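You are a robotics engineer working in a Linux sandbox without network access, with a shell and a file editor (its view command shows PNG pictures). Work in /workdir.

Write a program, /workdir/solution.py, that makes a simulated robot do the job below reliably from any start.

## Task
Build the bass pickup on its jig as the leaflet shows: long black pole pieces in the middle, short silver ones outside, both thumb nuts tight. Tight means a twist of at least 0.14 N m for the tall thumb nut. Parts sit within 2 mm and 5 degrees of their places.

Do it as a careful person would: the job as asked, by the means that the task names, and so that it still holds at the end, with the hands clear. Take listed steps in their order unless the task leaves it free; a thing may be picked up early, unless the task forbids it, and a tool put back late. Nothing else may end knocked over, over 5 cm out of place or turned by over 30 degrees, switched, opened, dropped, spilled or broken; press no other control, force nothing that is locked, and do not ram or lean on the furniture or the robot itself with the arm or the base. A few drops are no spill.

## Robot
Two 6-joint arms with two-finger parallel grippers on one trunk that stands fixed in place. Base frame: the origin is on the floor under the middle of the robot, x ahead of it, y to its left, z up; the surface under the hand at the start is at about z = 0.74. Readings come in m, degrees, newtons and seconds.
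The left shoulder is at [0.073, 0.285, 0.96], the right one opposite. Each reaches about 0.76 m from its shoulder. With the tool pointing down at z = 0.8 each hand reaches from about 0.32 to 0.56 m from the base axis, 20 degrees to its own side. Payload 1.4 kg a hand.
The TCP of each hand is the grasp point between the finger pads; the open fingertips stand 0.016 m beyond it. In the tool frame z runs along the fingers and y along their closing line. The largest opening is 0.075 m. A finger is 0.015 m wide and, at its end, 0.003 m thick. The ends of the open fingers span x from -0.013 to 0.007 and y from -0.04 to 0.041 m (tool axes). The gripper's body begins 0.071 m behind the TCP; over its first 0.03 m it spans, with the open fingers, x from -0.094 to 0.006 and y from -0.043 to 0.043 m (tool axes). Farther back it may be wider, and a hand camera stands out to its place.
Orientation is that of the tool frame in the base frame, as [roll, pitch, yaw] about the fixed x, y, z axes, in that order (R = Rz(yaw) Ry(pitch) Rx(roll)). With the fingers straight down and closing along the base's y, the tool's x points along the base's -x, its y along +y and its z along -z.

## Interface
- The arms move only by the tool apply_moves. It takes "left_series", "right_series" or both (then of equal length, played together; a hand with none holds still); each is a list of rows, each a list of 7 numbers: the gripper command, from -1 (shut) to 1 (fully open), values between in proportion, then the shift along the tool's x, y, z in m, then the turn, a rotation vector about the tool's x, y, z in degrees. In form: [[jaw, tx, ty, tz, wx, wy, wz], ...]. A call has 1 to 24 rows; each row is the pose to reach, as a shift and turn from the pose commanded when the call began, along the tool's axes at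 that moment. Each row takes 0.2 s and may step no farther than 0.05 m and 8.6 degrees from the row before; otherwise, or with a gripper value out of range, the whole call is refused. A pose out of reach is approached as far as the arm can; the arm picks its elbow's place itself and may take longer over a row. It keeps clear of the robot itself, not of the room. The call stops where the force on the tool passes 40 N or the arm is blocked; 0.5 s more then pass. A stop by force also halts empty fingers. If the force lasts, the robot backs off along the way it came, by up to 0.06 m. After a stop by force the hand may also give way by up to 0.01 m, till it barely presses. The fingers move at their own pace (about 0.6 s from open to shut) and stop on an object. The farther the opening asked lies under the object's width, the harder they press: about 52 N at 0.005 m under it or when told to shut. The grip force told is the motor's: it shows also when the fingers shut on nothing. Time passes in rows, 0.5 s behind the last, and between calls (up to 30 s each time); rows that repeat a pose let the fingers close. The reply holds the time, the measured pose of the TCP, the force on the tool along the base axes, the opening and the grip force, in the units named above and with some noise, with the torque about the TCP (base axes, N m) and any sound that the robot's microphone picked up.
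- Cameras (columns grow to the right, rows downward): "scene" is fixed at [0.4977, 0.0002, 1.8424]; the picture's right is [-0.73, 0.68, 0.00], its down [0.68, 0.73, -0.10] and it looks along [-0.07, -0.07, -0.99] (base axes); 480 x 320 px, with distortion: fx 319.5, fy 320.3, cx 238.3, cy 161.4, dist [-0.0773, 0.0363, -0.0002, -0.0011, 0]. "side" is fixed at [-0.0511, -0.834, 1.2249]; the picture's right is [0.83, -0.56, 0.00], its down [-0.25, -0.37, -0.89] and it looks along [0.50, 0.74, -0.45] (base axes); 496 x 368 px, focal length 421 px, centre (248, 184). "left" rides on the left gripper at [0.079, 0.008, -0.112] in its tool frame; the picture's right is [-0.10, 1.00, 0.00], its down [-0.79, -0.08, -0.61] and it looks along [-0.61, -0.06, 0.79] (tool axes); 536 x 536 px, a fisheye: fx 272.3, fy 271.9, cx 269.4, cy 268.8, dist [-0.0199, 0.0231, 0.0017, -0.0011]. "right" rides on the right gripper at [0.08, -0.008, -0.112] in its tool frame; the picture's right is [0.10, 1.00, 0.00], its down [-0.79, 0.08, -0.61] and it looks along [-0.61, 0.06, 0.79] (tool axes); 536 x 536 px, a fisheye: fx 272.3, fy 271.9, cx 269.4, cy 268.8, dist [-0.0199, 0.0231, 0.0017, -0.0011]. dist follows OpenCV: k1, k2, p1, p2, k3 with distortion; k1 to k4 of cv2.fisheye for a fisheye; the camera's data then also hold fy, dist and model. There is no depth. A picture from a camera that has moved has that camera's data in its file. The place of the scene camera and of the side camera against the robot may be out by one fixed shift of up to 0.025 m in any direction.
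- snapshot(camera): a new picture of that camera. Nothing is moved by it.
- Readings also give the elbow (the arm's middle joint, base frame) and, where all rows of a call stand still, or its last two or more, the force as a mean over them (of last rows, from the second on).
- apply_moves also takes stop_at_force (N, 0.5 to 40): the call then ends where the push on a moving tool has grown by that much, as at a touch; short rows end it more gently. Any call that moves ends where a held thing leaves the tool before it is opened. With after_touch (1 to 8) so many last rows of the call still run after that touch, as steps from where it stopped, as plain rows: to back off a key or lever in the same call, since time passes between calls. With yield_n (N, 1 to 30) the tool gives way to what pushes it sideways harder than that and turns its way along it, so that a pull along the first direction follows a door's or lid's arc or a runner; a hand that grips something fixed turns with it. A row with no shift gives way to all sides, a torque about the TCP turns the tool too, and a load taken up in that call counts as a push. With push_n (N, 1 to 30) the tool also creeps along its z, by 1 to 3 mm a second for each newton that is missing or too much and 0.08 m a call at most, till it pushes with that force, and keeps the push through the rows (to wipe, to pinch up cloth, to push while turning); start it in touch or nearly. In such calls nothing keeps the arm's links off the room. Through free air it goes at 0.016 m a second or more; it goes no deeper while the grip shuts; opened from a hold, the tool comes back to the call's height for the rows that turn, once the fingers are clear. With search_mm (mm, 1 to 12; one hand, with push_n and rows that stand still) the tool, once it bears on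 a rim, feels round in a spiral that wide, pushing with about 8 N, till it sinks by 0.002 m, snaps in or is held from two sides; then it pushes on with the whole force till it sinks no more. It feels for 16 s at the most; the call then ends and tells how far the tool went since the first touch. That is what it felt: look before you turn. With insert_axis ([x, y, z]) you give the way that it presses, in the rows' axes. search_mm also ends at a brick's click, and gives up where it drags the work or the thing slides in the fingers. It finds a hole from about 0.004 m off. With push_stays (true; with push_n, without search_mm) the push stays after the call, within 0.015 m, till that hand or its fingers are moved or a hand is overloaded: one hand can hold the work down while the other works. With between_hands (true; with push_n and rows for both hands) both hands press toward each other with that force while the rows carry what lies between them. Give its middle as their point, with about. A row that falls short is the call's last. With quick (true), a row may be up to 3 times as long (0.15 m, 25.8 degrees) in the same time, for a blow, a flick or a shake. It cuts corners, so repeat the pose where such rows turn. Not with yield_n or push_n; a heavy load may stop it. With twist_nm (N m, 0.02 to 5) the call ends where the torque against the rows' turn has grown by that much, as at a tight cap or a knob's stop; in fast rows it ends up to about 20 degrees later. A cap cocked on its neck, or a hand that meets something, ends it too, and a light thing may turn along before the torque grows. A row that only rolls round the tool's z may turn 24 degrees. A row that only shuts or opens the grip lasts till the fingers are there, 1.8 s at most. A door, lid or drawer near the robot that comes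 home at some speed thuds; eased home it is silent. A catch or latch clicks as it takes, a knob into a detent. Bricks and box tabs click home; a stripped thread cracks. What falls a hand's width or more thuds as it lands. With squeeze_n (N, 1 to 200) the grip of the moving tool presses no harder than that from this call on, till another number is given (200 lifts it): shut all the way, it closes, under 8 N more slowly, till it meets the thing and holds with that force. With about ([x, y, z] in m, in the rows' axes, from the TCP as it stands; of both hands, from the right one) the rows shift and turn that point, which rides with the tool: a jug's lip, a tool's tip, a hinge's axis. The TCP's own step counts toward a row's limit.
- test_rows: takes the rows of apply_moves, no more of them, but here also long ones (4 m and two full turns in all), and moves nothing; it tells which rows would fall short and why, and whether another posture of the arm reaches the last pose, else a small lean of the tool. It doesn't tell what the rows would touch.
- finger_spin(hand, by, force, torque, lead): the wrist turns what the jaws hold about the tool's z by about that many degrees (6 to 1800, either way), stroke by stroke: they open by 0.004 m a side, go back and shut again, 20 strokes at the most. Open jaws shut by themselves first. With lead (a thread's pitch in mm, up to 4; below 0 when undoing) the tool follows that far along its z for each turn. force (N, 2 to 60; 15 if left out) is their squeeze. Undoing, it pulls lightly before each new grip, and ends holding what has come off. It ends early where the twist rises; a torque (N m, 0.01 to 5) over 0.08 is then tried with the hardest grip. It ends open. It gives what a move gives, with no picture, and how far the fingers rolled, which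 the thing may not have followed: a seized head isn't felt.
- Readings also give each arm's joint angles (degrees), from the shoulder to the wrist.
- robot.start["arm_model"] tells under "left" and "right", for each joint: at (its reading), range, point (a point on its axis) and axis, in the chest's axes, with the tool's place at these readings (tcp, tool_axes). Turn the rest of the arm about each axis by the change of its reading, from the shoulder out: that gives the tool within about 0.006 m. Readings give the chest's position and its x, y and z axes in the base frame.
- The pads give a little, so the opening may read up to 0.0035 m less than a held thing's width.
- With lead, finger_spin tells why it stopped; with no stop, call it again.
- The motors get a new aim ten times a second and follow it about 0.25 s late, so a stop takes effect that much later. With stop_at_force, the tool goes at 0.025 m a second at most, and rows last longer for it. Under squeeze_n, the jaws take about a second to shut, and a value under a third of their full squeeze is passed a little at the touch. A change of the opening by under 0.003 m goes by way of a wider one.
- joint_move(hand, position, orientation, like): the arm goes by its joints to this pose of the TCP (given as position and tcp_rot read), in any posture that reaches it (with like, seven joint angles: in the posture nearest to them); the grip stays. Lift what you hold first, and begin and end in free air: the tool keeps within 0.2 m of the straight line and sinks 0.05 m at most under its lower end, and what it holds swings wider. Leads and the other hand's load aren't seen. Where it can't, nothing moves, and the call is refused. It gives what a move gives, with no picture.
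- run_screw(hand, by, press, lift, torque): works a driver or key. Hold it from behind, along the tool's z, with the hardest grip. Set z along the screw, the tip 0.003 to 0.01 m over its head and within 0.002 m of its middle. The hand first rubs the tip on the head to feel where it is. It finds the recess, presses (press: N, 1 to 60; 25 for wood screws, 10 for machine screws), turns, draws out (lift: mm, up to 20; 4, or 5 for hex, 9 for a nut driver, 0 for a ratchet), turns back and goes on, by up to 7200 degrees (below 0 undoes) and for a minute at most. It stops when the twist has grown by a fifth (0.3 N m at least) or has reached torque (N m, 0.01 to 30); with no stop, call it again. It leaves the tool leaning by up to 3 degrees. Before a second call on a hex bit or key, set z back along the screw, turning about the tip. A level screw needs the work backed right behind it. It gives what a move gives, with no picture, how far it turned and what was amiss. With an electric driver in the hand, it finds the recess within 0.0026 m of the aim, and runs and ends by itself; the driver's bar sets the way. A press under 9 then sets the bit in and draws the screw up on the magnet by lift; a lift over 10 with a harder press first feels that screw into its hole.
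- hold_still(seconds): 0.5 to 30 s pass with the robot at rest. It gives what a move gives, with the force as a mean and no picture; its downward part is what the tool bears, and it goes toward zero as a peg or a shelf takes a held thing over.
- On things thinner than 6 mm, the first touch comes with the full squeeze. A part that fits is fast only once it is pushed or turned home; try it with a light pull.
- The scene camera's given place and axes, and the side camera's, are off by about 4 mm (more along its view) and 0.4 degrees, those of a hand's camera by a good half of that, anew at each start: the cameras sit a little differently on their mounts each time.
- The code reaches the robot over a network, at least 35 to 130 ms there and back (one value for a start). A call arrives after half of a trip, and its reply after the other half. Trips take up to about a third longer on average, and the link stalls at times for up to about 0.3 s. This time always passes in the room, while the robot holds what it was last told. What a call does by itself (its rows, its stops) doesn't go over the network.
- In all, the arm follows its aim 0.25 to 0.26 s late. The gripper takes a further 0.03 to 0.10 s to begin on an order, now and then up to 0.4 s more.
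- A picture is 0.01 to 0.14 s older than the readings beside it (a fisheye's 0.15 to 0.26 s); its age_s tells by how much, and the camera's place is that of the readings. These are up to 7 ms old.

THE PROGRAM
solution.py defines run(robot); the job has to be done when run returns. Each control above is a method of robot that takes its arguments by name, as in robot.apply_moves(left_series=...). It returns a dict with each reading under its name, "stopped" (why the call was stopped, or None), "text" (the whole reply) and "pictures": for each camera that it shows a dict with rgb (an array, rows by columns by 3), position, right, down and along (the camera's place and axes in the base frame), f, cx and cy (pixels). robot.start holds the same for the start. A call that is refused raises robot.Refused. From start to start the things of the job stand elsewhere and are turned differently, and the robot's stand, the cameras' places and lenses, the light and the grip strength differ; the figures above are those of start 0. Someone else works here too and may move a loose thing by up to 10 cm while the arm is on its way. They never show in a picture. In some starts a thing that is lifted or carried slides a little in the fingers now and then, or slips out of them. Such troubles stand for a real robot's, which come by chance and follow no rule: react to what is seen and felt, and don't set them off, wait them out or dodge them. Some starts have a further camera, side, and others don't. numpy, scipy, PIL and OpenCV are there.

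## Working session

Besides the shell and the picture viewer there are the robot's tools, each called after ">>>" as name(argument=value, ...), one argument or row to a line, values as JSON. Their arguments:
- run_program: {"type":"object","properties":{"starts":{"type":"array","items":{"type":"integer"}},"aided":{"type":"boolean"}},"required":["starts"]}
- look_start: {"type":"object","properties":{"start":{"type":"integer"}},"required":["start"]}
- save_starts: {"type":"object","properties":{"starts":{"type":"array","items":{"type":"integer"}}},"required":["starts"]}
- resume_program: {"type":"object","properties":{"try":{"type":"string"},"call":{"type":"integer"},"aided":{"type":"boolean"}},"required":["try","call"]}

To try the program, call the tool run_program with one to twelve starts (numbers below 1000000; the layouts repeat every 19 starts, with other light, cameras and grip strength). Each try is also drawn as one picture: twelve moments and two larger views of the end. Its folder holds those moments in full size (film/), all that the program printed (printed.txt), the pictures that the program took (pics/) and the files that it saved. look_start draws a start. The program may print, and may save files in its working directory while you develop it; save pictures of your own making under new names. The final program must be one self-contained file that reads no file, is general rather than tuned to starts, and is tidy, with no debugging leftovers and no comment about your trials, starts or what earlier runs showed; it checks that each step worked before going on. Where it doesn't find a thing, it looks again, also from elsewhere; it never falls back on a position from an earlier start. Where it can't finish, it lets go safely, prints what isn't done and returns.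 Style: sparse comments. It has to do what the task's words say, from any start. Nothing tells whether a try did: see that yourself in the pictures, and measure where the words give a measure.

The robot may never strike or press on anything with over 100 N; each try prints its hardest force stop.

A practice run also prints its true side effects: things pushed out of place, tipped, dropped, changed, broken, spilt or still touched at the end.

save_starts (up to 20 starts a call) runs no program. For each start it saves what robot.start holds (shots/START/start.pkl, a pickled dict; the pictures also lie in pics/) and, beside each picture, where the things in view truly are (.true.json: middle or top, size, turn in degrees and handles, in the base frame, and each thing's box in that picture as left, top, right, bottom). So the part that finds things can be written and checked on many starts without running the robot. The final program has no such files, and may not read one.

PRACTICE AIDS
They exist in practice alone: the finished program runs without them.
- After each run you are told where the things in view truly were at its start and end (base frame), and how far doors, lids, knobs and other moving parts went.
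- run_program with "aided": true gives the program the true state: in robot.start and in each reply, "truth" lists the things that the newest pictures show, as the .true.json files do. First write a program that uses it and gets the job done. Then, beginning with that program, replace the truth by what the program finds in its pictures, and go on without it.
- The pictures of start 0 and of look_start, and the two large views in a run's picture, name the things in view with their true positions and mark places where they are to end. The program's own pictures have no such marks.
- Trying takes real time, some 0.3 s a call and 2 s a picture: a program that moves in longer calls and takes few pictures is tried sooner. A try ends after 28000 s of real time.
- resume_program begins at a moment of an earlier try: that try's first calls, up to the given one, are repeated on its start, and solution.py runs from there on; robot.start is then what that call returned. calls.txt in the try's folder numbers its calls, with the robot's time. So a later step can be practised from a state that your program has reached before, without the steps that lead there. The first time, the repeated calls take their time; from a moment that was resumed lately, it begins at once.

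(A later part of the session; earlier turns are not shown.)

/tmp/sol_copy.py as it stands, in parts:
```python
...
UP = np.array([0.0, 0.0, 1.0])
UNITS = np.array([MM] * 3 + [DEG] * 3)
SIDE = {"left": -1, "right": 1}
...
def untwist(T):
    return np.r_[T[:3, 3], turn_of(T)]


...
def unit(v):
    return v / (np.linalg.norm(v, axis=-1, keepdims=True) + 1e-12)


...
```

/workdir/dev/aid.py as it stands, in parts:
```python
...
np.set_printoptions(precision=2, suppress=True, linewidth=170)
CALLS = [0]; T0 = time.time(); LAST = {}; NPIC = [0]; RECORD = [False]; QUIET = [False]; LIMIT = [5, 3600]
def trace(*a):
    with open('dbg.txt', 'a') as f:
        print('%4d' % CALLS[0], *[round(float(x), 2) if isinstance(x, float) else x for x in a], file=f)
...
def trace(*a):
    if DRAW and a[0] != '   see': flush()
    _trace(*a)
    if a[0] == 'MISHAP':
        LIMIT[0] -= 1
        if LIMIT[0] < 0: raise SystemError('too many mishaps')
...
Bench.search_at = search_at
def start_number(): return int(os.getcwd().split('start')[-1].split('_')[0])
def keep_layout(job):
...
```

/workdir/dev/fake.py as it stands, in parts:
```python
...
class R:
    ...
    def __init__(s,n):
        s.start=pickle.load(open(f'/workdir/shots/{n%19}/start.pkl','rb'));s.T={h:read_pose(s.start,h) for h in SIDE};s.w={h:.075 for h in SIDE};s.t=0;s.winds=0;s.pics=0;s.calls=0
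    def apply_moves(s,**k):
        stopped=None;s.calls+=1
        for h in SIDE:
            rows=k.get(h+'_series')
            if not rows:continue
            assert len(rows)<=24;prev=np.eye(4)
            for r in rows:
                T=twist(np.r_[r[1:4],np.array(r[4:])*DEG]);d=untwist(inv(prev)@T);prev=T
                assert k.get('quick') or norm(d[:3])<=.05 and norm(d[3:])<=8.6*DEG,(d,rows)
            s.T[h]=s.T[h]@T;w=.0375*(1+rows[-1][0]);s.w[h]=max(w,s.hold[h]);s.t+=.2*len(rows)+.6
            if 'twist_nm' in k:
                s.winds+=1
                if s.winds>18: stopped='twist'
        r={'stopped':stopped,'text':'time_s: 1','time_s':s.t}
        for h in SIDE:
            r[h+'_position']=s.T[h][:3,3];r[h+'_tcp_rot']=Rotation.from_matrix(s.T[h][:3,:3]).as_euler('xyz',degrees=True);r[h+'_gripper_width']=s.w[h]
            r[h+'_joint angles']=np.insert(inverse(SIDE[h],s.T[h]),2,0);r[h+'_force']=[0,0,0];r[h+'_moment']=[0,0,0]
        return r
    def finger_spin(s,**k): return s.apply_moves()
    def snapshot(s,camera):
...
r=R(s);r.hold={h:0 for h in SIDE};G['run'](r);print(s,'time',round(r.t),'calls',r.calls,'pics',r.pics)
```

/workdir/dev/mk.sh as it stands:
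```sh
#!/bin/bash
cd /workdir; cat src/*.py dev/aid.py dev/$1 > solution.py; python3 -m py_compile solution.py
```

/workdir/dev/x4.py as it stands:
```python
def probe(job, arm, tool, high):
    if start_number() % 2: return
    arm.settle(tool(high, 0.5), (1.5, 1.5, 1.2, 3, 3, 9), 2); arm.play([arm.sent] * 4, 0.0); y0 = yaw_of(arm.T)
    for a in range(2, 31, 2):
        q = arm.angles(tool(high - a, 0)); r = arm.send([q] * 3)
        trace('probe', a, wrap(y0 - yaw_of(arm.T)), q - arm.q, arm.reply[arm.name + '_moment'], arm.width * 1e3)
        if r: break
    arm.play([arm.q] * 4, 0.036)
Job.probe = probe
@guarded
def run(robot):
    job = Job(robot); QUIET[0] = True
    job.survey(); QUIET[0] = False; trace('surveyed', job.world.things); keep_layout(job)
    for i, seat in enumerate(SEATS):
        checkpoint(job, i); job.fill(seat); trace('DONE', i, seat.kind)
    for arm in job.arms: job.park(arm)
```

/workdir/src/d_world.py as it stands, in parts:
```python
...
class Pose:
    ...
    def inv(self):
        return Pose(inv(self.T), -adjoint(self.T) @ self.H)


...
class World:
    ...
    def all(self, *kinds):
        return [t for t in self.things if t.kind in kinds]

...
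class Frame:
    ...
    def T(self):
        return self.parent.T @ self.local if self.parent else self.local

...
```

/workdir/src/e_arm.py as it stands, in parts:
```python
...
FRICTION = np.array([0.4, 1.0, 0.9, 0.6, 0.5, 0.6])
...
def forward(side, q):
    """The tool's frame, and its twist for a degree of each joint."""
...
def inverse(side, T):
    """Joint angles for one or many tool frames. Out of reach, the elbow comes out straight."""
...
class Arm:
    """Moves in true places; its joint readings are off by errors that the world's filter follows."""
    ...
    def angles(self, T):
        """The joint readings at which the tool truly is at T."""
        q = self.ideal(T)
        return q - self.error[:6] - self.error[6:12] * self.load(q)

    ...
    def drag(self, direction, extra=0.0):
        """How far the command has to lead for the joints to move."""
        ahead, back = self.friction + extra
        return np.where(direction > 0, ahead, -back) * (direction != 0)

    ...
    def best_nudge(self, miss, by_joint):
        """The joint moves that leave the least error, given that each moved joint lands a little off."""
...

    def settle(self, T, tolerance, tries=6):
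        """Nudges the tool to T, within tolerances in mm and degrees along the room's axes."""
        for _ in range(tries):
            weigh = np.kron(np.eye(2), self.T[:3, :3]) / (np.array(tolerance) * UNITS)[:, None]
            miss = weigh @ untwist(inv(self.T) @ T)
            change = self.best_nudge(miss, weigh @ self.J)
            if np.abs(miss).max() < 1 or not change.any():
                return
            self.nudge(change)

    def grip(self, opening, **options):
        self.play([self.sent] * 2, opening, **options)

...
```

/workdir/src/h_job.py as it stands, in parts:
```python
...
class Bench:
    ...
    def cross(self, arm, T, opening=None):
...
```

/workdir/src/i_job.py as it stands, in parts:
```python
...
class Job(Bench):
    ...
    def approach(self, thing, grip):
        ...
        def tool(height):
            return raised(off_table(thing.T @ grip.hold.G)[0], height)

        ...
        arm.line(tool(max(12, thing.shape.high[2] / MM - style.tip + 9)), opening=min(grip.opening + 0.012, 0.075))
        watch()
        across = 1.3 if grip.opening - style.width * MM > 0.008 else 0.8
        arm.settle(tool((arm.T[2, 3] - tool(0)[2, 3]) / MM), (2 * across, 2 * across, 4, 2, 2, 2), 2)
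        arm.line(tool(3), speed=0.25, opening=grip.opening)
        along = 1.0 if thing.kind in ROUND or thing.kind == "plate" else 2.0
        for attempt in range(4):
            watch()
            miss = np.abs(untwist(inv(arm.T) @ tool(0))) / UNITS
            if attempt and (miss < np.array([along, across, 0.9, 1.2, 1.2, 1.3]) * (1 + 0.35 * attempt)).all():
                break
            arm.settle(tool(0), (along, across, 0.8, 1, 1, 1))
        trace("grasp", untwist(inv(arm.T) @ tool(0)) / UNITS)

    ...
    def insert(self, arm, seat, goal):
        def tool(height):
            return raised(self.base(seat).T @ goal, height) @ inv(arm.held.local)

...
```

```bash
cd /workdir; cat > dev/ed.py <<'EOF'
def sub(f,a,b,n=1):
    f=f if '/' in f else '/workdir/src/'+f
    s=open(f).read(); assert s.count(a)>=1,(f,a); open(f,'w').write(s.replace(a,b) if n==0 else s.replace(a,b,n))
def between(f,a,b,new):
    f=f if '/' in f else '/workdir/src/'+f
    s=open(f).read(); i=s.index(a); j=s.index(b,i+1) if b else len(s); open(f,'w').write(s[:i]+new+s[j:])
EOF
cd dev; python3 - <<'EOF'
from ed import *
between('e_arm.py','    def settle(','    def grip(','''    def miss(self, T):
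        """The way to T in mm and degrees (along the pads, across them and up), and what each joint does to it."""
        across = unit(self.T[:3, 1] * [1, 1, 0])
        axes = np.kron(np.eye(2), np.array([np.cross(across, UP), across, UP]) @ self.T[:3, :3]) / UNITS[:, None]
        return axes @ untwist(inv(self.T) @ T), axes @ self.J

    def settle(self, T, tolerance, tries=6):
        for _ in range(tries):
            miss, J = self.miss(T)
            change = self.best_nudge(miss / tolerance, J / np.array(tolerance)[:, None])
            if (np.abs(miss) < tolerance).all() or not change.any():
                return
            self.nudge(change)

''')
sub('i_job.py','miss = np.abs(untwist(inv(arm.T) @ tool(0))) / UNITS','miss = np.abs(arm.miss(tool(0))[0])')
sub('i_job.py','trace("grasp", untwist(inv(arm.T) @ tool(0)) / UNITS)','trace("grasp", arm.miss(tool(0))[0])')
s=open('aid.py').read()
s=s.replace("def start_number()",'''def logline(*v):
    with open('moves.txt', 'a') as f: print(*['%.3f' % x if not isinstance(x, str) else x for x in np.hstack(v[1:]).tolist()], v[0], file=f)
_nudge, _go = Arm.nudge, Arm.go
def nudge(s, change):
    q, d, b = s.q.copy(), s.drag(np.sign(change), s.extra), s.error[12:18].copy(); _nudge(s, change)
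    logline('nudge', CALLS[0], s.side, bool(s.held), q, s.sent - q, d, s.q - q, change)
def go(s, *frames, **k):
    q = s.q.copy(); goals = [s.angles(T) for T in frames]; last = goals[-1] - (goals[-2] if len(goals) > 1 else q); d = s.drag(np.sign(last) * (np.abs(last) > .3))
    _go(s, *frames, **k); logline('go', CALLS[0], s.side, k.get('speed', 1), q, s.sent - q, d, s.q - q, last)
Arm.nudge, Arm.go = nudge, go
def start_number()''')
s=s.replace("LIMIT = [5, 3600]","LIMIT = [6, 4200]")
open('aid.py','w').write(s)
EOF
./mk.sh x4.py; for s in 0 8 3 16; do python3 fake.py $s 2>&1 | tail -3; grep "way" /tmp/fake_start$s/dbg.txt | cut -c6-150 | grep -v "pole" ; done
```

```text
SystemError: too many mishaps

0 time 608 calls 357 pics 310
way plate(330,-12,7.7,71,6.6) <right w34@39 p0 y0 o48 c0.1> <right w34@39 p0 y180 o48 c0.2> False
way plate(360,-100,0.0,60,0.0) <right w34@39 p0 y0 o48 c0.0> <right w34@39 p0 y180 o48 c0.2> False
way plate(360,-100,0.0,60,0.0) <right w34@39 p0 y0 o48 c0.0> <right w34@39 p0 y180 o48 c0.2> False
way plate(360,-100,0.0,60,0.0) <right w34@39 p0 y0 o48 c0.0> <right w34@39 p0 y180 o48 c0.2> False
way plate(360,-100,0.0,60,0.0) <right w34@39 p0 y0 o48 c0.0> <right w34@39 p0 y180 o48 c0.2> False
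way plate(360,-100,0.0,60,0.0) <right w34@39 p0 y0 o48 c0.0> <right w34@39 p0 y180 o48 c0.2> False
way plate(360,-100,0.0,60,0.0) <right w34@39 p0 y0 o48 c0.0> <right w34@39 p0 y180 o48 c0.2> False
sol.Failure: no bar is to be found

8 time 673 calls 353 pics 305
way plate(311,169,0.1,93,0.0) <right w34@39 p30 y180 o48 c0.5> <right w34@39 p30 y180 o48 c2.0> False
way plate(385,0,0.0,180,0.0) <right w34@39 p30 y0 o48 c0.5> <right w34@39 p30 y180 o48 c2.0> False
way spacer(531,164,14.3,92,0.3) <left w8@0 p45 y180 o22 c1.4> <left w8@0 p45 y0 o22 c2.7> False
way spacer(528,229,14.2,92,0.3) <left w8@0 p35 y180 o22 c0.9> <left w8@0 p35 y0 o22 c1.6> False
way spacer(460,25,0.0,-90,0.0) <left w8@0 p35 y0 o22 c0.7> <left w8@0 p35 y0 o22 c1.6> False
way spacer(460,25,0.0,-90,0.0) <left w8@0 p35 y0 o22 c0.7> <left w8@0 p35 y0 o22 c1.6> False
SystemError: too many mishaps

3 time 568 calls 352 pics 305
way plate(432,448,0.0,55,0.0) <left w34@39 p5 y0 o48 c0.1> <left w34@39 p5 y0 o48 c1.3> False
way plate(435,250,0.0,90,0.0) <left w34@39 p-5 y0 o48 c0.1> <left w34@39 p-5 y0 o48 c1.0> False
way plate(435,250,0.0,90,0.0) <left w34@39 p-5 y0 o48 c0.1> <left w34@39 p-5 y0 o48 c1.0> False
way plate(435,250,0.0,90,0.0) <left w34@39 p-5 y0 o48 c0.1> <left w34@39 p-5 y0 o48 c1.0> False
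way plate(435,250,0.0,90,0.0) <left w34@39 p-5 y0 o48 c0.1> <left w34@39 p-5 y0 o48 c1.0> False
way plate(435,250,0.0,90,0.0) <left w34@39 p-5 y0 o48 c0.1> <left w34@39 p-5 y0 o48 c1.0> False
way plate(435,250,0.0,90,0.0) <left w34@39 p-5 y0 o48 c0.1> <left w34@39 p-5 y0 o48 c1.0> False
SystemError: too many mishaps

16 time 607 calls 365 pics 317
way plate(335,-135,0.0,0,0.0) <right w34@39 p15 y180 o48 c0.1> <right w34@39 p15 y180 o48 c0.3> False
way plate(335,-150,0.0,120,0.0) <left w34@39 p20 y0 o48 c0.2> <left w34@39 p20 y0 o48 c0.2> False
way plate(385,200,0.0,150,0.0) <left w34@39 p10 y0 o48 c0.0> <left w34@39 p10 y0 o48 c0.2> False
way plate(385,200,0.0,150,0.0) <left w34@39 p10 y0 o48 c0.0> <left w34@39 p10 y0 o48 c0.2> False
way plate(385,200,0.0,150,0.0) <left w34@39 p10 y0 o48 c0.0> <left w34@39 p10 y0 o48 c0.2> False
way plate(385,200,0.0,150,0.0) <left w34@39 p10 y0 o48 c0.0> <left w34@39 p10 y0 o48 c0.2> False
way plate(385,200,0.0,150,0.0) <left w34@39 p10 y0 o48 c0.0> <left w34@39 p10 y0 o48 c0.2> False
```

```bash
cd /workdir/dev; python3 - <<'EOF'
from ed import *
f='./fake.py'
sub(f,"s.winds=0;s.pics=0;s.calls=0","s.winds=0;s.pics=0;s.calls=0;s.q={h:inverse(SIDE[h],s.T[h]) for h in SIDE};s.c=dict(s.q)")
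sub(f,"                assert k.get('quick')","                s.follow(h,s.T[h]@T,2)\n                assert k.get('quick')")
sub(f,"            s.T[h]=s.T[h]@T;","            s.follow(h,s.T[h]@T,6);s.T[h]=s.T[h]@T;")
sub(f,"r[h+'_position']=s.T[h][:3,3];r[h+'_tcp_rot']=Rotation.from_matrix(s.T[h][:3,:3])","M=forward(SIDE[h],s.q[h])[0];r[h+'_position']=M[:3,3];r[h+'_tcp_rot']=Rotation.from_matrix(M[:3,:3])")
sub(f,"np.insert(inverse(SIDE[h],s.T[h]),2,0)","np.insert(s.q[h],2,0)")
sub(f,"                if s.winds>18: stopped='twist'","                if s.winds>18: stopped='twist';s.T[h]=forward(SIDE[h],s.q[h])[0];s.c[h]=s.q[h]")
sub(f,"    def finger_spin","""    def follow(s,h,T,n):
        g=inverse(SIDE[h],T)
        for _ in range(n): s.c[h]=s.c[h]+(g-s.c[h])*.6;s.q[h]=np.clip(s.q[h],s.c[h]-FRICTION*.85,s.c[h]+FRICTION*.85)
    def finger_spin""")
EOF
for s in 0 8 3 16; do python3 fake.py $s 2>&1 | tail -3; grep "way\|MISH" /tmp/fake_start$s/dbg.txt | cut -c6-150 | grep -v "pole" ; done
```

```text
0 time 1220 calls 576 pics 236
way plate(330,-12,7.7,71,6.6) <right w34@39 p0 y0 o48 c0.1> <right w34@39 p0 y180 o48 c0.2> False
way spacer(465,117,14.2,93,0.1) <right w8@0 p40 y0 o22 c1.9> <right w8@0 p40 y0 o22 c1.5> False
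way spacer(461,181,14.3,94,0.1) <left w8@0 p30 y180 o22 c0.5> <left w8@0 p30 y0 o22 c1.6> False
way bar(606,-28,-0.2,54,0.1) <right w21@0 p35 y0 o35 c2.5> <right w21@0 p35 y180 o35 c1.2> False
way coil(328,78,0.1,116,0.1) <right w21@0 p15 y0 o35 c0.2> <right w21@0 p15 y180 o35 c0.5> False
way coil(464,297,0.2,90,0.0) <left w21@0 p45 y180 o35 c1.3> <left w21@0 p45 y0 o26 c2.9> False
way shell(689,-355,0.1,54,0.2) <right w47@0 p45 y0 o54 c2.8> <right w47@0 p45 y0 o54 c2.0> (array([ 0.39, -0.4 ]), np.float64(119.99999999999999)
way shell(387,-401,0.0,120,0.0) <right w59@0 p-10 y180 o73 c0.2> <right w59@0 p-10 y0 o73 c0.4> False
way nut(421,-515,-0.0,-0,0.1) <right w20@0 p15 y-135 o34 c0.1> <right w20@0 p15 y-30 o34 c0.2> False
way nut(600,-468,-0.1,0,0.1) <right w20@0 p35 y-15 o34 c0.9> <right w20@0 p35 y-15 o34 c0.9> False
sol.Failure: no bar is to be found

8 time 344 calls 140 pics 103
way plate(311,169,0.1,93,0.0) <right w34@39 p30 y180 o48 c0.5> <right w34@39 p30 y180 o48 c2.0> False
way spacer(531,164,14.3,92,0.3) <left w8@0 p45 y180 o22 c1.4> <left w8@0 p45 y0 o22 c2.7> False
way spacer(528,229,14.2,92,0.3) <left w8@0 p35 y180 o22 c0.9> <left w8@0 p35 y0 o22 c1.6> False
3 time 1286 calls 619 pics 271
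way plate(432,448,0.0,55,0.0) <left w34@39 p5 y0 o48 c0.1> <left w34@39 p5 y0 o48 c1.3> False
way spacer(535,340,13.9,88,0.2) <left w8@0 p20 y0 o22 c0.5> <left w8@0 p20 y180 o22 c0.9> False
way spacer(537,406,14.1,88,0.3) <left w8@0 p25 y0 o22 c0.7> <left w8@0 p25 y180 o22 c1.2> False
way bar(565,538,0.1,53,0.1) <left w21@0 p35 y0 o35 c0.9> <left w21@0 p35 y180 o35 c1.8> False
way coil(415,119,0.1,172,0.0) <left w21@0 p-10 y180 o35 c0.7> <left w21@0 p-10 y0 o35 c2.0> False
way coil(662,195,-0.1,62,0.1) <left w47@0 p40 y180 o54 c2.3> <left w47@0 p40 y180 o54 c1.7> (array([0.46, 0.23]), np.float64(59.99999999999999))
way coil(462,225,0.0,-120,0.0) <left w21@0 p0 y0 o35 c0.0> <left w21@0 p0 y0 o30 c1.2> False
way shell(641,29,0.2,93,0.2) <left w47@0 p45 y0 o54 c2.9> <left w47@0 p45 y0 o54 c2.0> (array([0.44, 0.15]), np.float64(90.0))
way shell(437,151,0.0,90,0.0) <left w59@0 p-10 y0 o73 c0.2> <left w59@0 p-10 y0 o73 c1.1> False
way nut(508,-226,-0.0,0,0.0) <right w20@0 p0 y120 o34 c0.0> <right w20@0 p0 y0 o34 c0.0> (array([ 0.39, -0.1 ]), np.float64(0.0))
way nut(385,-100,0.0,-0,0.0) <left w20@0 p30 y-45 o34 c0.5> <left w20@0 p30 y-75 o34 c1.3> False
way nut(612,-169,0.0,-0,0.1) <right w20@0 p30 y15 o34 c0.9> <right w20@0 p30 y105 o34 c0.5> (array([ 0.36, -0.05]), np.float64(0.0))
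way nut(360,-50,0.0,105,0.0) <left w20@0 p20 y-165 o34 c0.2> <left w20@0 p20 y-60 o34 c0.6> False
16 time 1158 calls 538 pics 243
way plate(335,-135,0.0,0,0.0) <right w34@39 p15 y180 o48 c0.1> <right w34@39 p15 y180 o48 c0.3> False
way spacer(504,265,14.1,93,0.4) <left w8@0 p20 y180 o22 c0.2> <left w8@0 p20 y0 o22 c1.0> False
way spacer(507,200,14.0,93,0.4) <left w8@0 p15 y180 o22 c0.2> <left w8@0 p15 y0 o22 c0.6> False
way bar(336,-31,-0.0,15,0.6) <left w21@0 p15 y0 o35 c0.1> <left w21@0 p15 y0 o35 c0.7> False
way coil(298,153,0.3,141,0.2) <left w21@0 p15 y180 o35 c0.1> <left w21@0 p15 y0 o35 c0.4> False
way coil(615,369,-0.1,160,0.3) <left w21@0 p30 y180 o35 c1.0> <left w21@0 p30 y0 o26 c1.0> False
way shell(591,25,0.2,145,0.2) <left w59@0 p35 y180 o73 c1.4> <left w59@0 p35 y0 o73 c0.7> False
way nut(495,-355,-0.2,0,0.0) <right w20@0 p15 y45 o34 c0.1> <right w20@0 p15 y-15 o34 c0.2> False
way nut(388,-380,0.2,-0,0.0) <right w20@0 p30 y-15 o34 c0.5> <right w20@0 p30 y0 o34 c1.1> False
```

>>> run_program(
  starts=[0,2,3,6,8,13,15,17],
  aided=true,
)

```text
start 0: the program ran to its end; ended at 956 s after 615 calls; force stops 0; side effects: none; picture: runs/021_start0/film.png
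truly, at the start (base frame, m): pickup base plate middle [0.33, -0.014, 0.757], turned 71.0 degrees; ferrite bar middle [0.607, -0.028, 0.743], turned -126.0 degrees; maple spacer middle [0.462, 0.18, 0.757], turned 3.0 degrees; pickup coil middle [0.328, 0.077, 0.746], turned -64.0 degrees; maple spacer middle [0.466, 0.116, 0.757], turned 3.0 degrees; pickup coil middle [0.464, 0.296, 0.746], turned -90.0 degrees; short pole piece middle [0.405, -0.171, 0.752], turned -15.0 degrees; long pole piece middle [0.44, -0.298, 0.759], turned -69.0 degrees; long pole piece middle [0.461, -0.354, 0.759], turned -69.0 degrees; short pole piece middle [0.45, -0.326, 0.757], turned -69.0 degrees; short pole piece middle [0.472, -0.286, 0.757], turned -69.0 degrees; long pole piece middle [0.461, -0.258, 0.759], turned -69.0 degrees; long pole piece middle [0.482, -0.314, 0.759], turned -69.0 degrees; short pole piece middle [0.493, -0.342, 0.757], turned -69.0 degrees; pickup shell middle [0.69, -0.354, 0.751], turned 54.0 degrees; tall thumb nut middle [0.423, -0.515, 0.754], turned -147.0 degrees
truly, at the end (base frame, m): pickup base plate middle [0.5, -0.081, 0.769], turned 90.0 degrees; ferrite bar middle [0.499, -0.081, 0.765], turned -90.0 degrees; maple spacer middle [0.5, -0.041, 0.765], turned 90.0 degrees; pickup coil middle [0.483, -0.081, 0.774], turned -90.0 degrees; maple spacer middle [0.499, -0.12, 0.765], turned -90.0 degrees; pickup coil middle [0.286, 0.126, 0.746], turned -180.0 degrees; short pole piece middle [0.405, -0.171, 0.752], turned -15.0 degrees; long pole piece middle [0.44, -0.298, 0.759], turned -69.0 degrees; long pole piece middle [0.461, -0.354, 0.759], turned -69.0 degrees; short pole piece middle [0.45, -0.326, 0.757], turned -69.0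 degrees; short pole piece middle [0.472, -0.286, 0.757], turned -69.0 degrees; long pole piece middle [0.461, -0.258, 0.759], turned -69.0 degrees; long pole piece middle [0.482, -0.314, 0.759], turned -69.0 degrees; short pole piece middle [0.493, -0.342, 0.757], turned -69.0 degrees; pickup shell middle [0.69, -0.354, 0.751], turned 54.0 degrees; tall thumb nut middle [0.423, -0.515, 0.754], turned -147.0 degrees
trying again: the fingers missed the coil
trying again: the fingers missed the coil
trying again: the fingers missed the coil
trying again: the fingers missed the coil
trying again: the coil has moved
trying again: the fingers missed the coil
~~~~~~~~^^^^^^
  File "solution.py", line 1903, in fill
    self.advance(seat)
    ~~~~~~~~~~~~^^^^^^
  File "solution.py", line 1871, in advance
    thing, way, via = self.choose(seat)
                      ~~~~~~~~~~~^^^^^^
  File "solution.py", line 1855, in choose
    planners = [(thing, Planner(self.world, self.arms, thing)) for thing in self.find(seat.kind)]
                                                                            ~~~~~~~~~^^^^^^^^^^^
  File "solution.py", line 1533, in find
    raise Failure("no " + kind + " is to be found")
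<run_path>.Failure: no coil is to be found

start 2: the program ran to its end; ended at 1434 s after 865 calls; force stops 0; side effects: none; picture: runs/021_start2/film.png
truly, at the start (base frame, m): pickup base plate middle [0.36, 0.251, 0.759], turned -98.0 degrees; ferrite bar middle [0.387, 0.016, 0.743], turned 153.0 degrees; maple spacer middle [0.494, 0.19, 0.757], turned -9.0 degrees; pickup coil middle [0.34, 0.265, 0.746], turned -105.0 degrees; maple spacer middle [0.483, 0.126, 0.757], turned -9.0 degrees; pickup coil middle [0.484, 0.31, 0.746], turned 23.0 degrees; short pole piece middle [0.353, -0.193, 0.757], turned -70.0 degrees; long pole piece middle [0.363, -0.221, 0.759], turned -70.0 degrees; long pole piece middle [0.384, -0.277, 0.759], turned -70.0 degrees; short pole piece middle [0.374, -0.249, 0.757], turned -70.0 degrees; short pole piece middle [0.395, -0.209, 0.757], turned -70.0 degrees; long pole piece middle [0.385, -0.181, 0.759], turned -70.0 degrees; long pole piece middle [0.406, -0.237, 0.759], turned -70.0 degrees; short pole piece middle [0.416, -0.265, 0.757], turned -70.0 degrees; pickup shell middle [0.611, -0.241, 0.751], turned -45.0 degrees; tall thumb nut middle [0.46, -0.397, 0.754], turned -59.0 degrees
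truly, at the end (base frame, m): pickup base plate middle [0.5, -0.031, 0.769], turned -90.0 degrees; ferrite bar middle [0.5, -0.03, 0.765], turned -90.0 degrees; maple spacer middle [0.5, 0.008, 0.765], turned 90.0 degrees; pickup coil middle [0.484, -0.031, 0.774], turned 90.0 degrees; maple spacer middle [0.5, -0.071, 0.765], turned 90.0 degrees; pickup coil middle [0.516, -0.031, 0.774], turned -90.0 degrees; short pole piece middle [0.516, -0.003, 0.774], turned 56.0 degrees; long pole piece middle [0.516, -0.022, 0.776], turned 57.0 degrees; long pole piece middle [0.516, -0.04, 0.776], turned -132.0 degrees; short pole piece middle [0.484, -0.003, 0.774], turned 79.0 degrees; short pole piece middle [0.516, -0.059, 0.774], turned 44.0 degrees; long pole piece middle [0.484, -0.021, 0.776], turned 56.0 degrees; long pole piece middle [0.484, -0.04, 0.776], turned 47.0 degrees; short pole piece middle [0.484, -0.059, 0.774], turned -103.0 degrees; pickup shell middle [0.499, -0.03, 0.773], turned 90.0 degrees; tall thumb nut middle [0.5, 0.03, 0.78], turned 90.0 degrees
trying again: the fingers missed the nut

start 3: the program ran to its end; ended at 456 s after 295 calls; force stops 0; side effects: none; picture: runs/021_start3/film.png
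truly, at the start (base frame, m): pickup base plate middle [0.433, 0.447, 0.749], turned 55.0 degrees; ferrite bar middle [0.566, 0.537, 0.743], turned -127.0 degrees; maple spacer middle [0.537, 0.405, 0.757], turned -2.0 degrees; pickup coil middle [0.416, 0.12, 0.746], turned -8.0 degrees; maple spacer middle [0.535, 0.34, 0.757], turned -2.0 degrees; pickup coil middle [0.662, 0.195, 0.746], turned 62.0 degrees; short pole piece middle [0.425, -0.005, 0.757], turned -70.0 degrees; long pole piece middle [0.435, -0.033, 0.759], turned -70.0 degrees; long pole piece middle [0.456, -0.089, 0.759], turned -70.0 degrees; short pole piece middle [0.446, -0.061, 0.757], turned -70.0 degrees; short pole piece middle [0.467, -0.021, 0.757], turned -70.0 degrees; long pole piece middle [0.457, 0.007, 0.759], turned -70.0 degrees; long pole piece middle [0.477, -0.049, 0.759], turned -70.0 degrees; short pole piece middle [0.488, -0.078, 0.757], turned -70.0 degrees; pickup shell middle [0.641, 0.03, 0.751], turned 93.0 degrees; tall thumb nut middle [0.509, -0.225, 0.754], turned -174.0 degrees
truly, at the end (base frame, m): pickup base plate middle [0.55, 0.12, 0.769], turned 90.0 degrees; ferrite bar middle [0.55, 0.122, 0.765], turned 91.0 degrees; maple spacer middle [0.55, 0.081, 0.765], turned -90.0 degrees; pickup coil middle [0.566, 0.12, 0.774], turned 90.0 degrees; maple spacer middle [0.55, 0.16, 0.765], turned -90.0 degrees; pickup coil middle [0.708, 0.195, 0.746], turned 64.0 degrees; long pole piece middle [0.456, -0.089, 0.759], turned -70.0 degrees; short pole piece middle [0.488, -0.078, 0.757], turned -70.0 degrees; pickup shell middle [0.641, 0.03, 0.751], turned 93.0 degrees; tall thumb nut middle [0.509, -0.225, 0.754], turned -174.0 degrees; tall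 thumb nut middle [0.613, -0.168, 0.754], turned 105.0 degrees; leaflet middle [0.832, 0.235, 0.873], turned -92.0 degrees; pickup parts board middle [0.599, 0.37, 0.747], turned -92.0 degrees; pole piece rack middle [0.456, -0.041, 0.746], turned -70.0 degrees
trying again: the fingers missed the coil
trying again: the fingers missed the coil
trying again: the fingers missed the coil
trying again: the fingers missed the coil
trying again: the fingers missed the coil
trying again: the fingers missed the coil
trying again: the fingers missed the coil
bove exception, another exception occurred:

Traceback (most recent call last):
  File "solution.py", line 2004, in run
    try: f(Spy(robot))
         ~^^^^^^^^^^^^
  File "solution.py", line 2022, in run
    checkpoint(job, i); job.fill(seat); trace('DONE', i, seat.kind)
                        ~~~~~~~~^^^^^^
  File "solution.py", line 1906, in fill
    trace("MISHAP", mishap)
    ~~~~~^^^^^^^^^^^^^^^^^^
  File "solution.py", line 1965, in trace
    if LIMIT[0] < 0: raise SystemError('too many mishaps')
                     ^^^^^^^^^^^^^^^^^^^^^^^^^^^^^^^^^^^^^
SystemError: too many mishaps

start 6: the program ran to its end; ended at 1383 s after 1051 calls; force stops 0; side effects: pu cover is still touched; picture: runs/021_start6/film.png
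truly, at the start (base frame, m): pickup base plate middle [0.337, 0.252, 0.749], turned -39.0 degrees; ferrite bar middle [0.351, 0.084, 0.743], turned 75.0 degrees; maple spacer middle [0.451, 0.329, 0.757], turned 6.0 degrees; pickup coil middle [0.516, 0.427, 0.746], turned 151.0 degrees; maple spacer middle [0.457, 0.264, 0.757], turned 6.0 degrees; pickup coil middle [0.643, 0.476, 0.746], turned 22.0 degrees; short pole piece middle [0.309, -0.024, 0.757], turned -89.0 degrees; long pole piece middle [0.309, -0.054, 0.759], turned -89.0 degrees; long pole piece middle [0.311, -0.114, 0.759], turned -89.0 degrees; short pole piece middle [0.31, -0.084, 0.757], turned -89.0 degrees; short pole piece middle [0.343, -0.053, 0.757], turned -89.0 degrees; long pole piece middle [0.343, -0.023, 0.759], turned -89.0 degrees; long pole piece middle [0.344, -0.083, 0.759], turned -89.0 degrees; short pole piece middle [0.345, -0.113, 0.757], turned -89.0 degrees; pickup shell middle [0.537, -0.174, 0.751], turned -122.0 degrees; tall thumb nut middle [0.291, -0.205, 0.754], turned -128.0 degrees
truly, at the end (base frame, m): pickup base plate middle [0.45, 0.12, 0.769], turned 90.0 degrees; ferrite bar middle [0.451, 0.121, 0.765], turned 90.0 degrees; maple spacer middle [0.45, 0.16, 0.765], turned -90.0 degrees; pickup coil middle [0.466, 0.12, 0.774], turned 90.0 degrees; maple spacer middle [0.45, 0.081, 0.765], turned 90.0 degrees; pickup coil middle [0.435, 0.12, 0.774], turned -90.0 degrees; short pole piece middle [0.466, 0.092, 0.774], turned -15.0 degrees; long pole piece middle [0.466, 0.111, 0.776], turned -58.0 degrees; long pole piece middle [0.466, 0.13, 0.776], turned -105.0 degrees; short pole piece middle [0.434, 0.092, 0.774], turned -60.0 degrees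; long pole piece middle [0.438, 0.129, 0.785], turned 149.0 degrees; long pole piece middle [0.434, 0.111, 0.776], turned 122.0 degrees; pickup shell middle [0.45, 0.119, 0.781], turned -90.0 degrees; tall thumb nut middle [0.291, -0.205, 0.754], turned -128.0 degrees; tall thumb nut middle [0.477, -0.048, 0.754], turned 104.0 degrees; pickup parts board middle [0.517, 0.303, 0.747], turned -84.0 degrees
trying again: stopped in row 17 (left hand): the held thing left the tool
trying again: the shell does not go into its seat
trying again: the shell does not go into its seat
trying again: the shell is not in its seat
trying again: the shell is not in its seat
trying again: the shell is not in its seat
ng, **options)
    ~~~~~~~~~^^^^^^^^^^^^^^^^^^^^^^^^^^^^^^^^^^^^^
  File "solution.py", line 904, in play
    stopped = self.send(rows, opening, **options)
  File "solution.py", line 896, in send
    stopped = self.call([[self.jaw(), *map(float, move)] for move in moves], **options)
  File "solution.py", line 877, in call
    reply = self.robot.apply_moves(**{self.name + "_series": series}, **options)
  File "solution.py", line 1928, in call
    if time.time() - T0 > LIMIT[1]: raise SystemError('too long')
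                                    ^^^^^^^^^^^^^^^^^^^^^^^^^^^^^
SystemError: too long

start 8: the program ran to its end; ended at 1150 s after 915 calls; force stops 0; side effects: pu coil is still touched; picture: runs/021_start8/film.png
truly, at the start (base frame, m): pickup base plate middle [0.311, 0.167, 0.749], turned 93.0 degrees; ferrite bar middle [0.621, 0.228, 0.757], turned 144.0 degrees; maple spacer middle [0.529, 0.227, 0.757], turned 2.0 degrees; pickup coil middle [0.343, 0.096, 0.746], turned 39.0 degrees; maple spacer middle [0.531, 0.162, 0.757], turned 2.0 degrees; pickup coil middle [0.74, 0.236, 0.746], turned 84.0 degrees; short pole piece middle [0.485, -0.224, 0.757], turned -55.0 degrees; long pole piece middle [0.502, -0.249, 0.759], turned -55.0 degrees; long pole piece middle [0.536, -0.298, 0.759], turned -55.0 degrees; short pole piece middle [0.519, -0.273, 0.757], turned -55.0 degrees; short pole piece middle [0.53, -0.229, 0.757], turned -55.0 degrees; long pole piece middle [0.675, -0.022, 0.754], turned -24.0 degrees; long pole piece middle [0.547, -0.254, 0.759], turned -55.0 degrees; short pole piece middle [0.564, -0.279, 0.757], turned -55.0 degrees; pickup shell middle [0.395, -0.105, 0.751], turned -179.0 degrees; tall thumb nut middle [0.623, -0.305, 0.754], turned 143.0 degrees
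truly, at the end (base frame, m): pickup base plate middle [0.55, -0.03, 0.769], turned 90.0 degrees; ferrite bar middle [0.621, 0.228, 0.757], turned 144.0 degrees; maple spacer middle [0.55, 0.01, 0.765], turned 90.0 degrees; pickup coil middle [0.548, -0.05, 0.775], turned -84.0 degrees; maple spacer middle [0.55, -0.07, 0.765], turned 90.0 degrees; pickup coil middle [0.571, -0.031, 0.787], turned 90.0 degrees; short pole piece middle [0.485, -0.224, 0.757], turned -55.0 degrees; long pole piece middle [0.502, -0.249, 0.759], turned -55.0 degrees; long pole piece middle [0.536, -0.298, 0.759], turned -55.0 degrees; short pole piece middle [0.519, -0.273, 0.757], turned -55.0 degrees; short pole piece middle [0.53, -0.229, 0.757], turned -55.0 degrees; long pole piece middle [0.675, -0.022, 0.754], turned -24.0 degrees; long pole piece middle [0.547, -0.254, 0.759], turned -55.0 degrees; short pole piece middle [0.564, -0.279, 0.757], turned -55.0 degrees; pickup shell middle [0.395, -0.105, 0.751], turned -179.0 degrees; tall thumb nut middle [0.623, -0.305, 0.754], turned 143.0 degrees
trying again: the bar has moved
trying again: the bar does not go into its seat
trying again: the bar has left the fingers
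trying again: stopped in row 1 (left hand): the held thing left the tool
trying again: the coil is not where it was
trying again: the coil does not go into its seat
trying again: the coil does not go into its seat
bove exception, another exception occurred:

Traceback (most recent call last):
  File "solution.py", line 2004, in run
    try: f(Spy(robot))
         ~^^^^^^^^^^^^
  File "solution.py", line 2022, in run
    checkpoint(job, i); job.fill(seat); trace('DONE', i, seat.kind)
                        ~~~~~~~~^^^^^^
  File "solution.py", line 1906, in fill
    trace("MISHAP", mishap)
    ~~~~~^^^^^^^^^^^^^^^^^^
  File "solution.py", line 1965, in trace
    if LIMIT[0] < 0: raise SystemError('too many mishaps')
                     ^^^^^^^^^^^^^^^^^^^^^^^^^^^^^^^^^^^^^
SystemError: too many mishaps

start 13: the program ran to its end; ended at 1648 s after 1040 calls; force stops 0; side effects: none; picture: runs/021_start13/film.png
truly, at the start (base frame, m): pickup base plate middle [0.408, 0.235, 0.749], turned -95.0 degrees; ferrite bar middle [0.616, -0.017, 0.743], turned -9.0 degrees; maple spacer middle [0.515, 0.309, 0.757], turned 0.0 degrees; pickup coil middle [0.653, 0.389, 0.746], turned 156.0 degrees; maple spacer middle [0.515, 0.244, 0.757], turned 0.0 degrees; pickup coil middle [0.382, 0.476, 0.746], turned -47.0 degrees; short pole piece middle [0.414, -0.134, 0.757], turned -62.0 degrees; long pole piece middle [0.428, -0.16, 0.759], turned -62.0 degrees; long pole piece middle [0.457, -0.213, 0.759], turned -62.0 degrees; short pole piece middle [0.443, -0.187, 0.757], turned -62.0 degrees; short pole piece middle [0.458, -0.144, 0.757], turned -62.0 degrees; long pole piece middle [0.444, -0.118, 0.759], turned -62.0 degrees; long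 pole piece middle [0.473, -0.17, 0.759], turned -62.0 degrees; short pole piece middle [0.487, -0.197, 0.757], turned -62.0 degrees; pickup shell middle [0.461, -0.321, 0.751], turned 158.0 degrees; tall thumb nut middle [0.364, -0.227, 0.754], turned -53.0 degrees
truly, at the end (base frame, m): pickup base plate middle [0.5, 0.07, 0.769], turned -90.0 degrees; ferrite bar middle [0.5, 0.071, 0.765], turned -90.0 degrees; maple spacer middle [0.5, 0.03, 0.765], turned -90.0 degrees; pickup coil middle [0.484, 0.07, 0.774], turned 90.0 degrees; maple spacer middle [0.5, 0.11, 0.765], turned 90.0 degrees; pickup coil middle [0.516, 0.07, 0.774], turned -90.0 degrees; short pole piece middle [0.517, 0.098, 0.774], turned -58.0 degrees; long pole piece middle [0.484, 0.061, 0.776], turned -103.0 degrees; long pole piece middle [0.516, 0.06, 0.776], turned 59.0 degrees; short pole piece middle [0.516, 0.041, 0.774], turned -9.0 degrees; short pole piece middle [0.485, 0.099, 0.774], turned -121.0 degrees; long pole piece middle [0.517, 0.079, 0.776], turned -60.0 degrees; long pole piece middle [0.484, 0.08, 0.776], turned 59.0 degrees; short pole piece middle [0.484, 0.041, 0.774], turned 77.0 degrees; pickup shell middle [0.501, 0.07, 0.773], turned -90.0 degrees; tall thumb nut middle [0.5, 0.01, 0.781], turned 48.0 degrees
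trying again: the short pole does not go into its seat

start 15: the program ran to its end; ended at 1335 s after 818 calls; force stops 0; side effects: none; picture: runs/021_start15/film.png
truly, at the start (base frame, m): pickup base plate middle [0.569, 0.419, 0.749], turned -125.0 degrees; ferrite bar middle [0.311, 0.045, 0.743], turned 129.0 degrees; maple spacer middle [0.492, 0.238, 0.757], turned 20.0 degrees; pickup coil middle [0.382, 0.21, 0.746], turned 33.0 degrees; maple spacer middle [0.514, 0.177, 0.757], turned 20.0 degrees; pickup coil middle [0.424, 0.391, 0.746], turned 124.0 degrees; short pole piece middle [0.33, -0.041, 0.757], turned -112.0 degrees; long pole piece middle [0.318, -0.069, 0.759], turned -112.0 degrees; long pole piece middle [0.295, -0.124, 0.759], turned -112.0 degrees; short pole piece middle [0.307, -0.097, 0.757], turned -112.0 degrees; short pole piece middle [0.35, -0.082, 0.757], turned -112.0 degrees; long pole piece middle [0.361, -0.054, 0.759], turned -112.0 degrees; long pole piece middle [0.338, -0.11, 0.759], turned -112.0 degrees; short pole piece middle [0.306, -0.165, 0.745], turned -20.0 degrees; pickup shell middle [0.585, -0.098, 0.751], turned -146.0 degrees; tall thumb nut middle [0.474, -0.314, 0.754], turned 66.0 degrees
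truly, at the end (base frame, m): pickup base plate middle [0.45, 0.02, 0.769], turned 90.0 degrees; ferrite bar middle [0.45, 0.022, 0.765], turned 90.0 degrees; maple spacer middle [0.45, 0.06, 0.765], turned 90.0 degrees; pickup coil middle [0.466, 0.02, 0.774], turned -90.0 degrees; maple spacer middle [0.449, -0.019, 0.765], turned 90.0 degrees; pickup coil middle [0.434, 0.02, 0.774], turned 90.0 degrees; short pole piece middle [0.466, -0.008, 0.774], turned -105.0 degrees; long pole piece middle [0.466, 0.011, 0.776], turned -148.0 degrees; long pole piece middle [0.466, 0.03, 0.776], turned -120.0 degrees; short pole piece middle [0.434, -0.009, 0.774], turned 91.0 degrees; short pole piece middle [0.465, 0.048, 0.774], turned -122.0 degrees; long pole piece middle [0.434, 0.011, 0.776], turned 121.0 degrees; long pole piece middle [0.434, 0.03, 0.776], turned -123.0 degrees; short pole piece middle [0.434, 0.048, 0.774], turned 145.0 degrees; pickup shell middle [0.449, 0.02, 0.773], turned -90.0 degrees; tall thumb nut middle [0.45, -0.04, 0.78], turned 116.0 degrees

start 17: the program ran to its end; ended at 740 s after 461 calls; force stops 0; side effects: none; picture: runs/021_start17/film.png
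truly, at the start (base frame, m): pickup base plate middle [0.599, 0.046, 0.753], turned -93.0 degrees; ferrite bar middle [0.559, -0.11, 0.743], turned 56.0 degrees; maple spacer middle [0.437, 0.157, 0.757], turned 0.0 degrees; pickup coil middle [0.267, 0.072, 0.746], turned -172.0 degrees; maple spacer middle [0.437, 0.092, 0.757], turned 0.0 degrees; pickup coil middle [0.412, 0.238, 0.746], turned -8.0 degrees; short pole piece middle [0.344, -0.177, 0.757], turned -63.0 degrees; long pole piece middle [0.357, -0.204, 0.759], turned -63.0 degrees; long pole piece middle [0.385, -0.257, 0.759], turned -63.0 degrees; short pole piece middle [0.371, -0.231, 0.757], turned -63.0 degrees; short pole piece middle [0.388, -0.188, 0.757], turned -63.0 degrees; long pole piece middle [0.374, -0.162, 0.759], turned -63.0 degrees; long pole piece middle [0.401, -0.215, 0.759], turned -63.0 degrees; short pole piece middle [0.415, -0.242, 0.757], turned -63.0 degrees; pickup shell middle [0.565, -0.391, 0.751], turned -69.0 degrees; tall thumb nut middle [0.269, -0.404, 0.754], turned -151.0 degrees
truly, at the end (base frame, m): pickup base plate middle [0.449, -0.08, 0.769], turned -90.0 degrees; ferrite bar middle [0.449, -0.081, 0.765], turned 90.0 degrees; maple spacer middle [0.449, -0.041, 0.765], turned 90.0 degrees; pickup coil middle [0.267, 0.072, 0.746], turned -172.0 degrees; maple spacer middle [0.449, -0.12, 0.765], turned -90.0 degrees; pickup coil middle [0.434, -0.08, 0.774], turned -90.0 degrees; short pole piece middle [0.344, -0.177, 0.757], turned -63.0 degrees; long pole piece middle [0.357, -0.204, 0.759], turned -63.0 degrees; long pole piece middle [0.385, -0.257, 0.759], turned -63.0 degrees; short pole piece middle [0.371, -0.231, 0.757], turned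 -63.0 degrees; short pole piece middle [0.388, -0.188, 0.757], turned -63.0 degrees; long pole piece middle [0.374, -0.162, 0.759], turned -63.0 degrees; long pole piece middle [0.401, -0.215, 0.759], turned -63.0 degrees; short pole piece middle [0.415, -0.242, 0.757], turned -63.0 degrees; pickup shell middle [0.565, -0.391, 0.751], turned -69.0 degrees; tall thumb nut middle [0.269, -0.404, 0.754], turned -151.0 degrees
trying again: the fingers missed the coil
trying again: the fingers missed the coil
trying again: the fingers missed the coil
~~~~~~~~^^^^^^
  File "solution.py", line 1903, in fill
    self.advance(seat)
    ~~~~~~~~~~~~^^^^^^
  File "solution.py", line 1871, in advance
    thing, way, via = self.choose(seat)
                      ~~~~~~~~~~~^^^^^^
  File "solution.py", line 1855, in choose
    planners = [(thing, Planner(self.world, self.arms, thing)) for thing in self.find(seat.kind)]
                                                                            ~~~~~~~~~^^^^^^^^^^^
  File "solution.py", line 1533, in find
    raise Failure("no " + kind + " is to be found")
<run_path>.Failure: no coil is to be found
```

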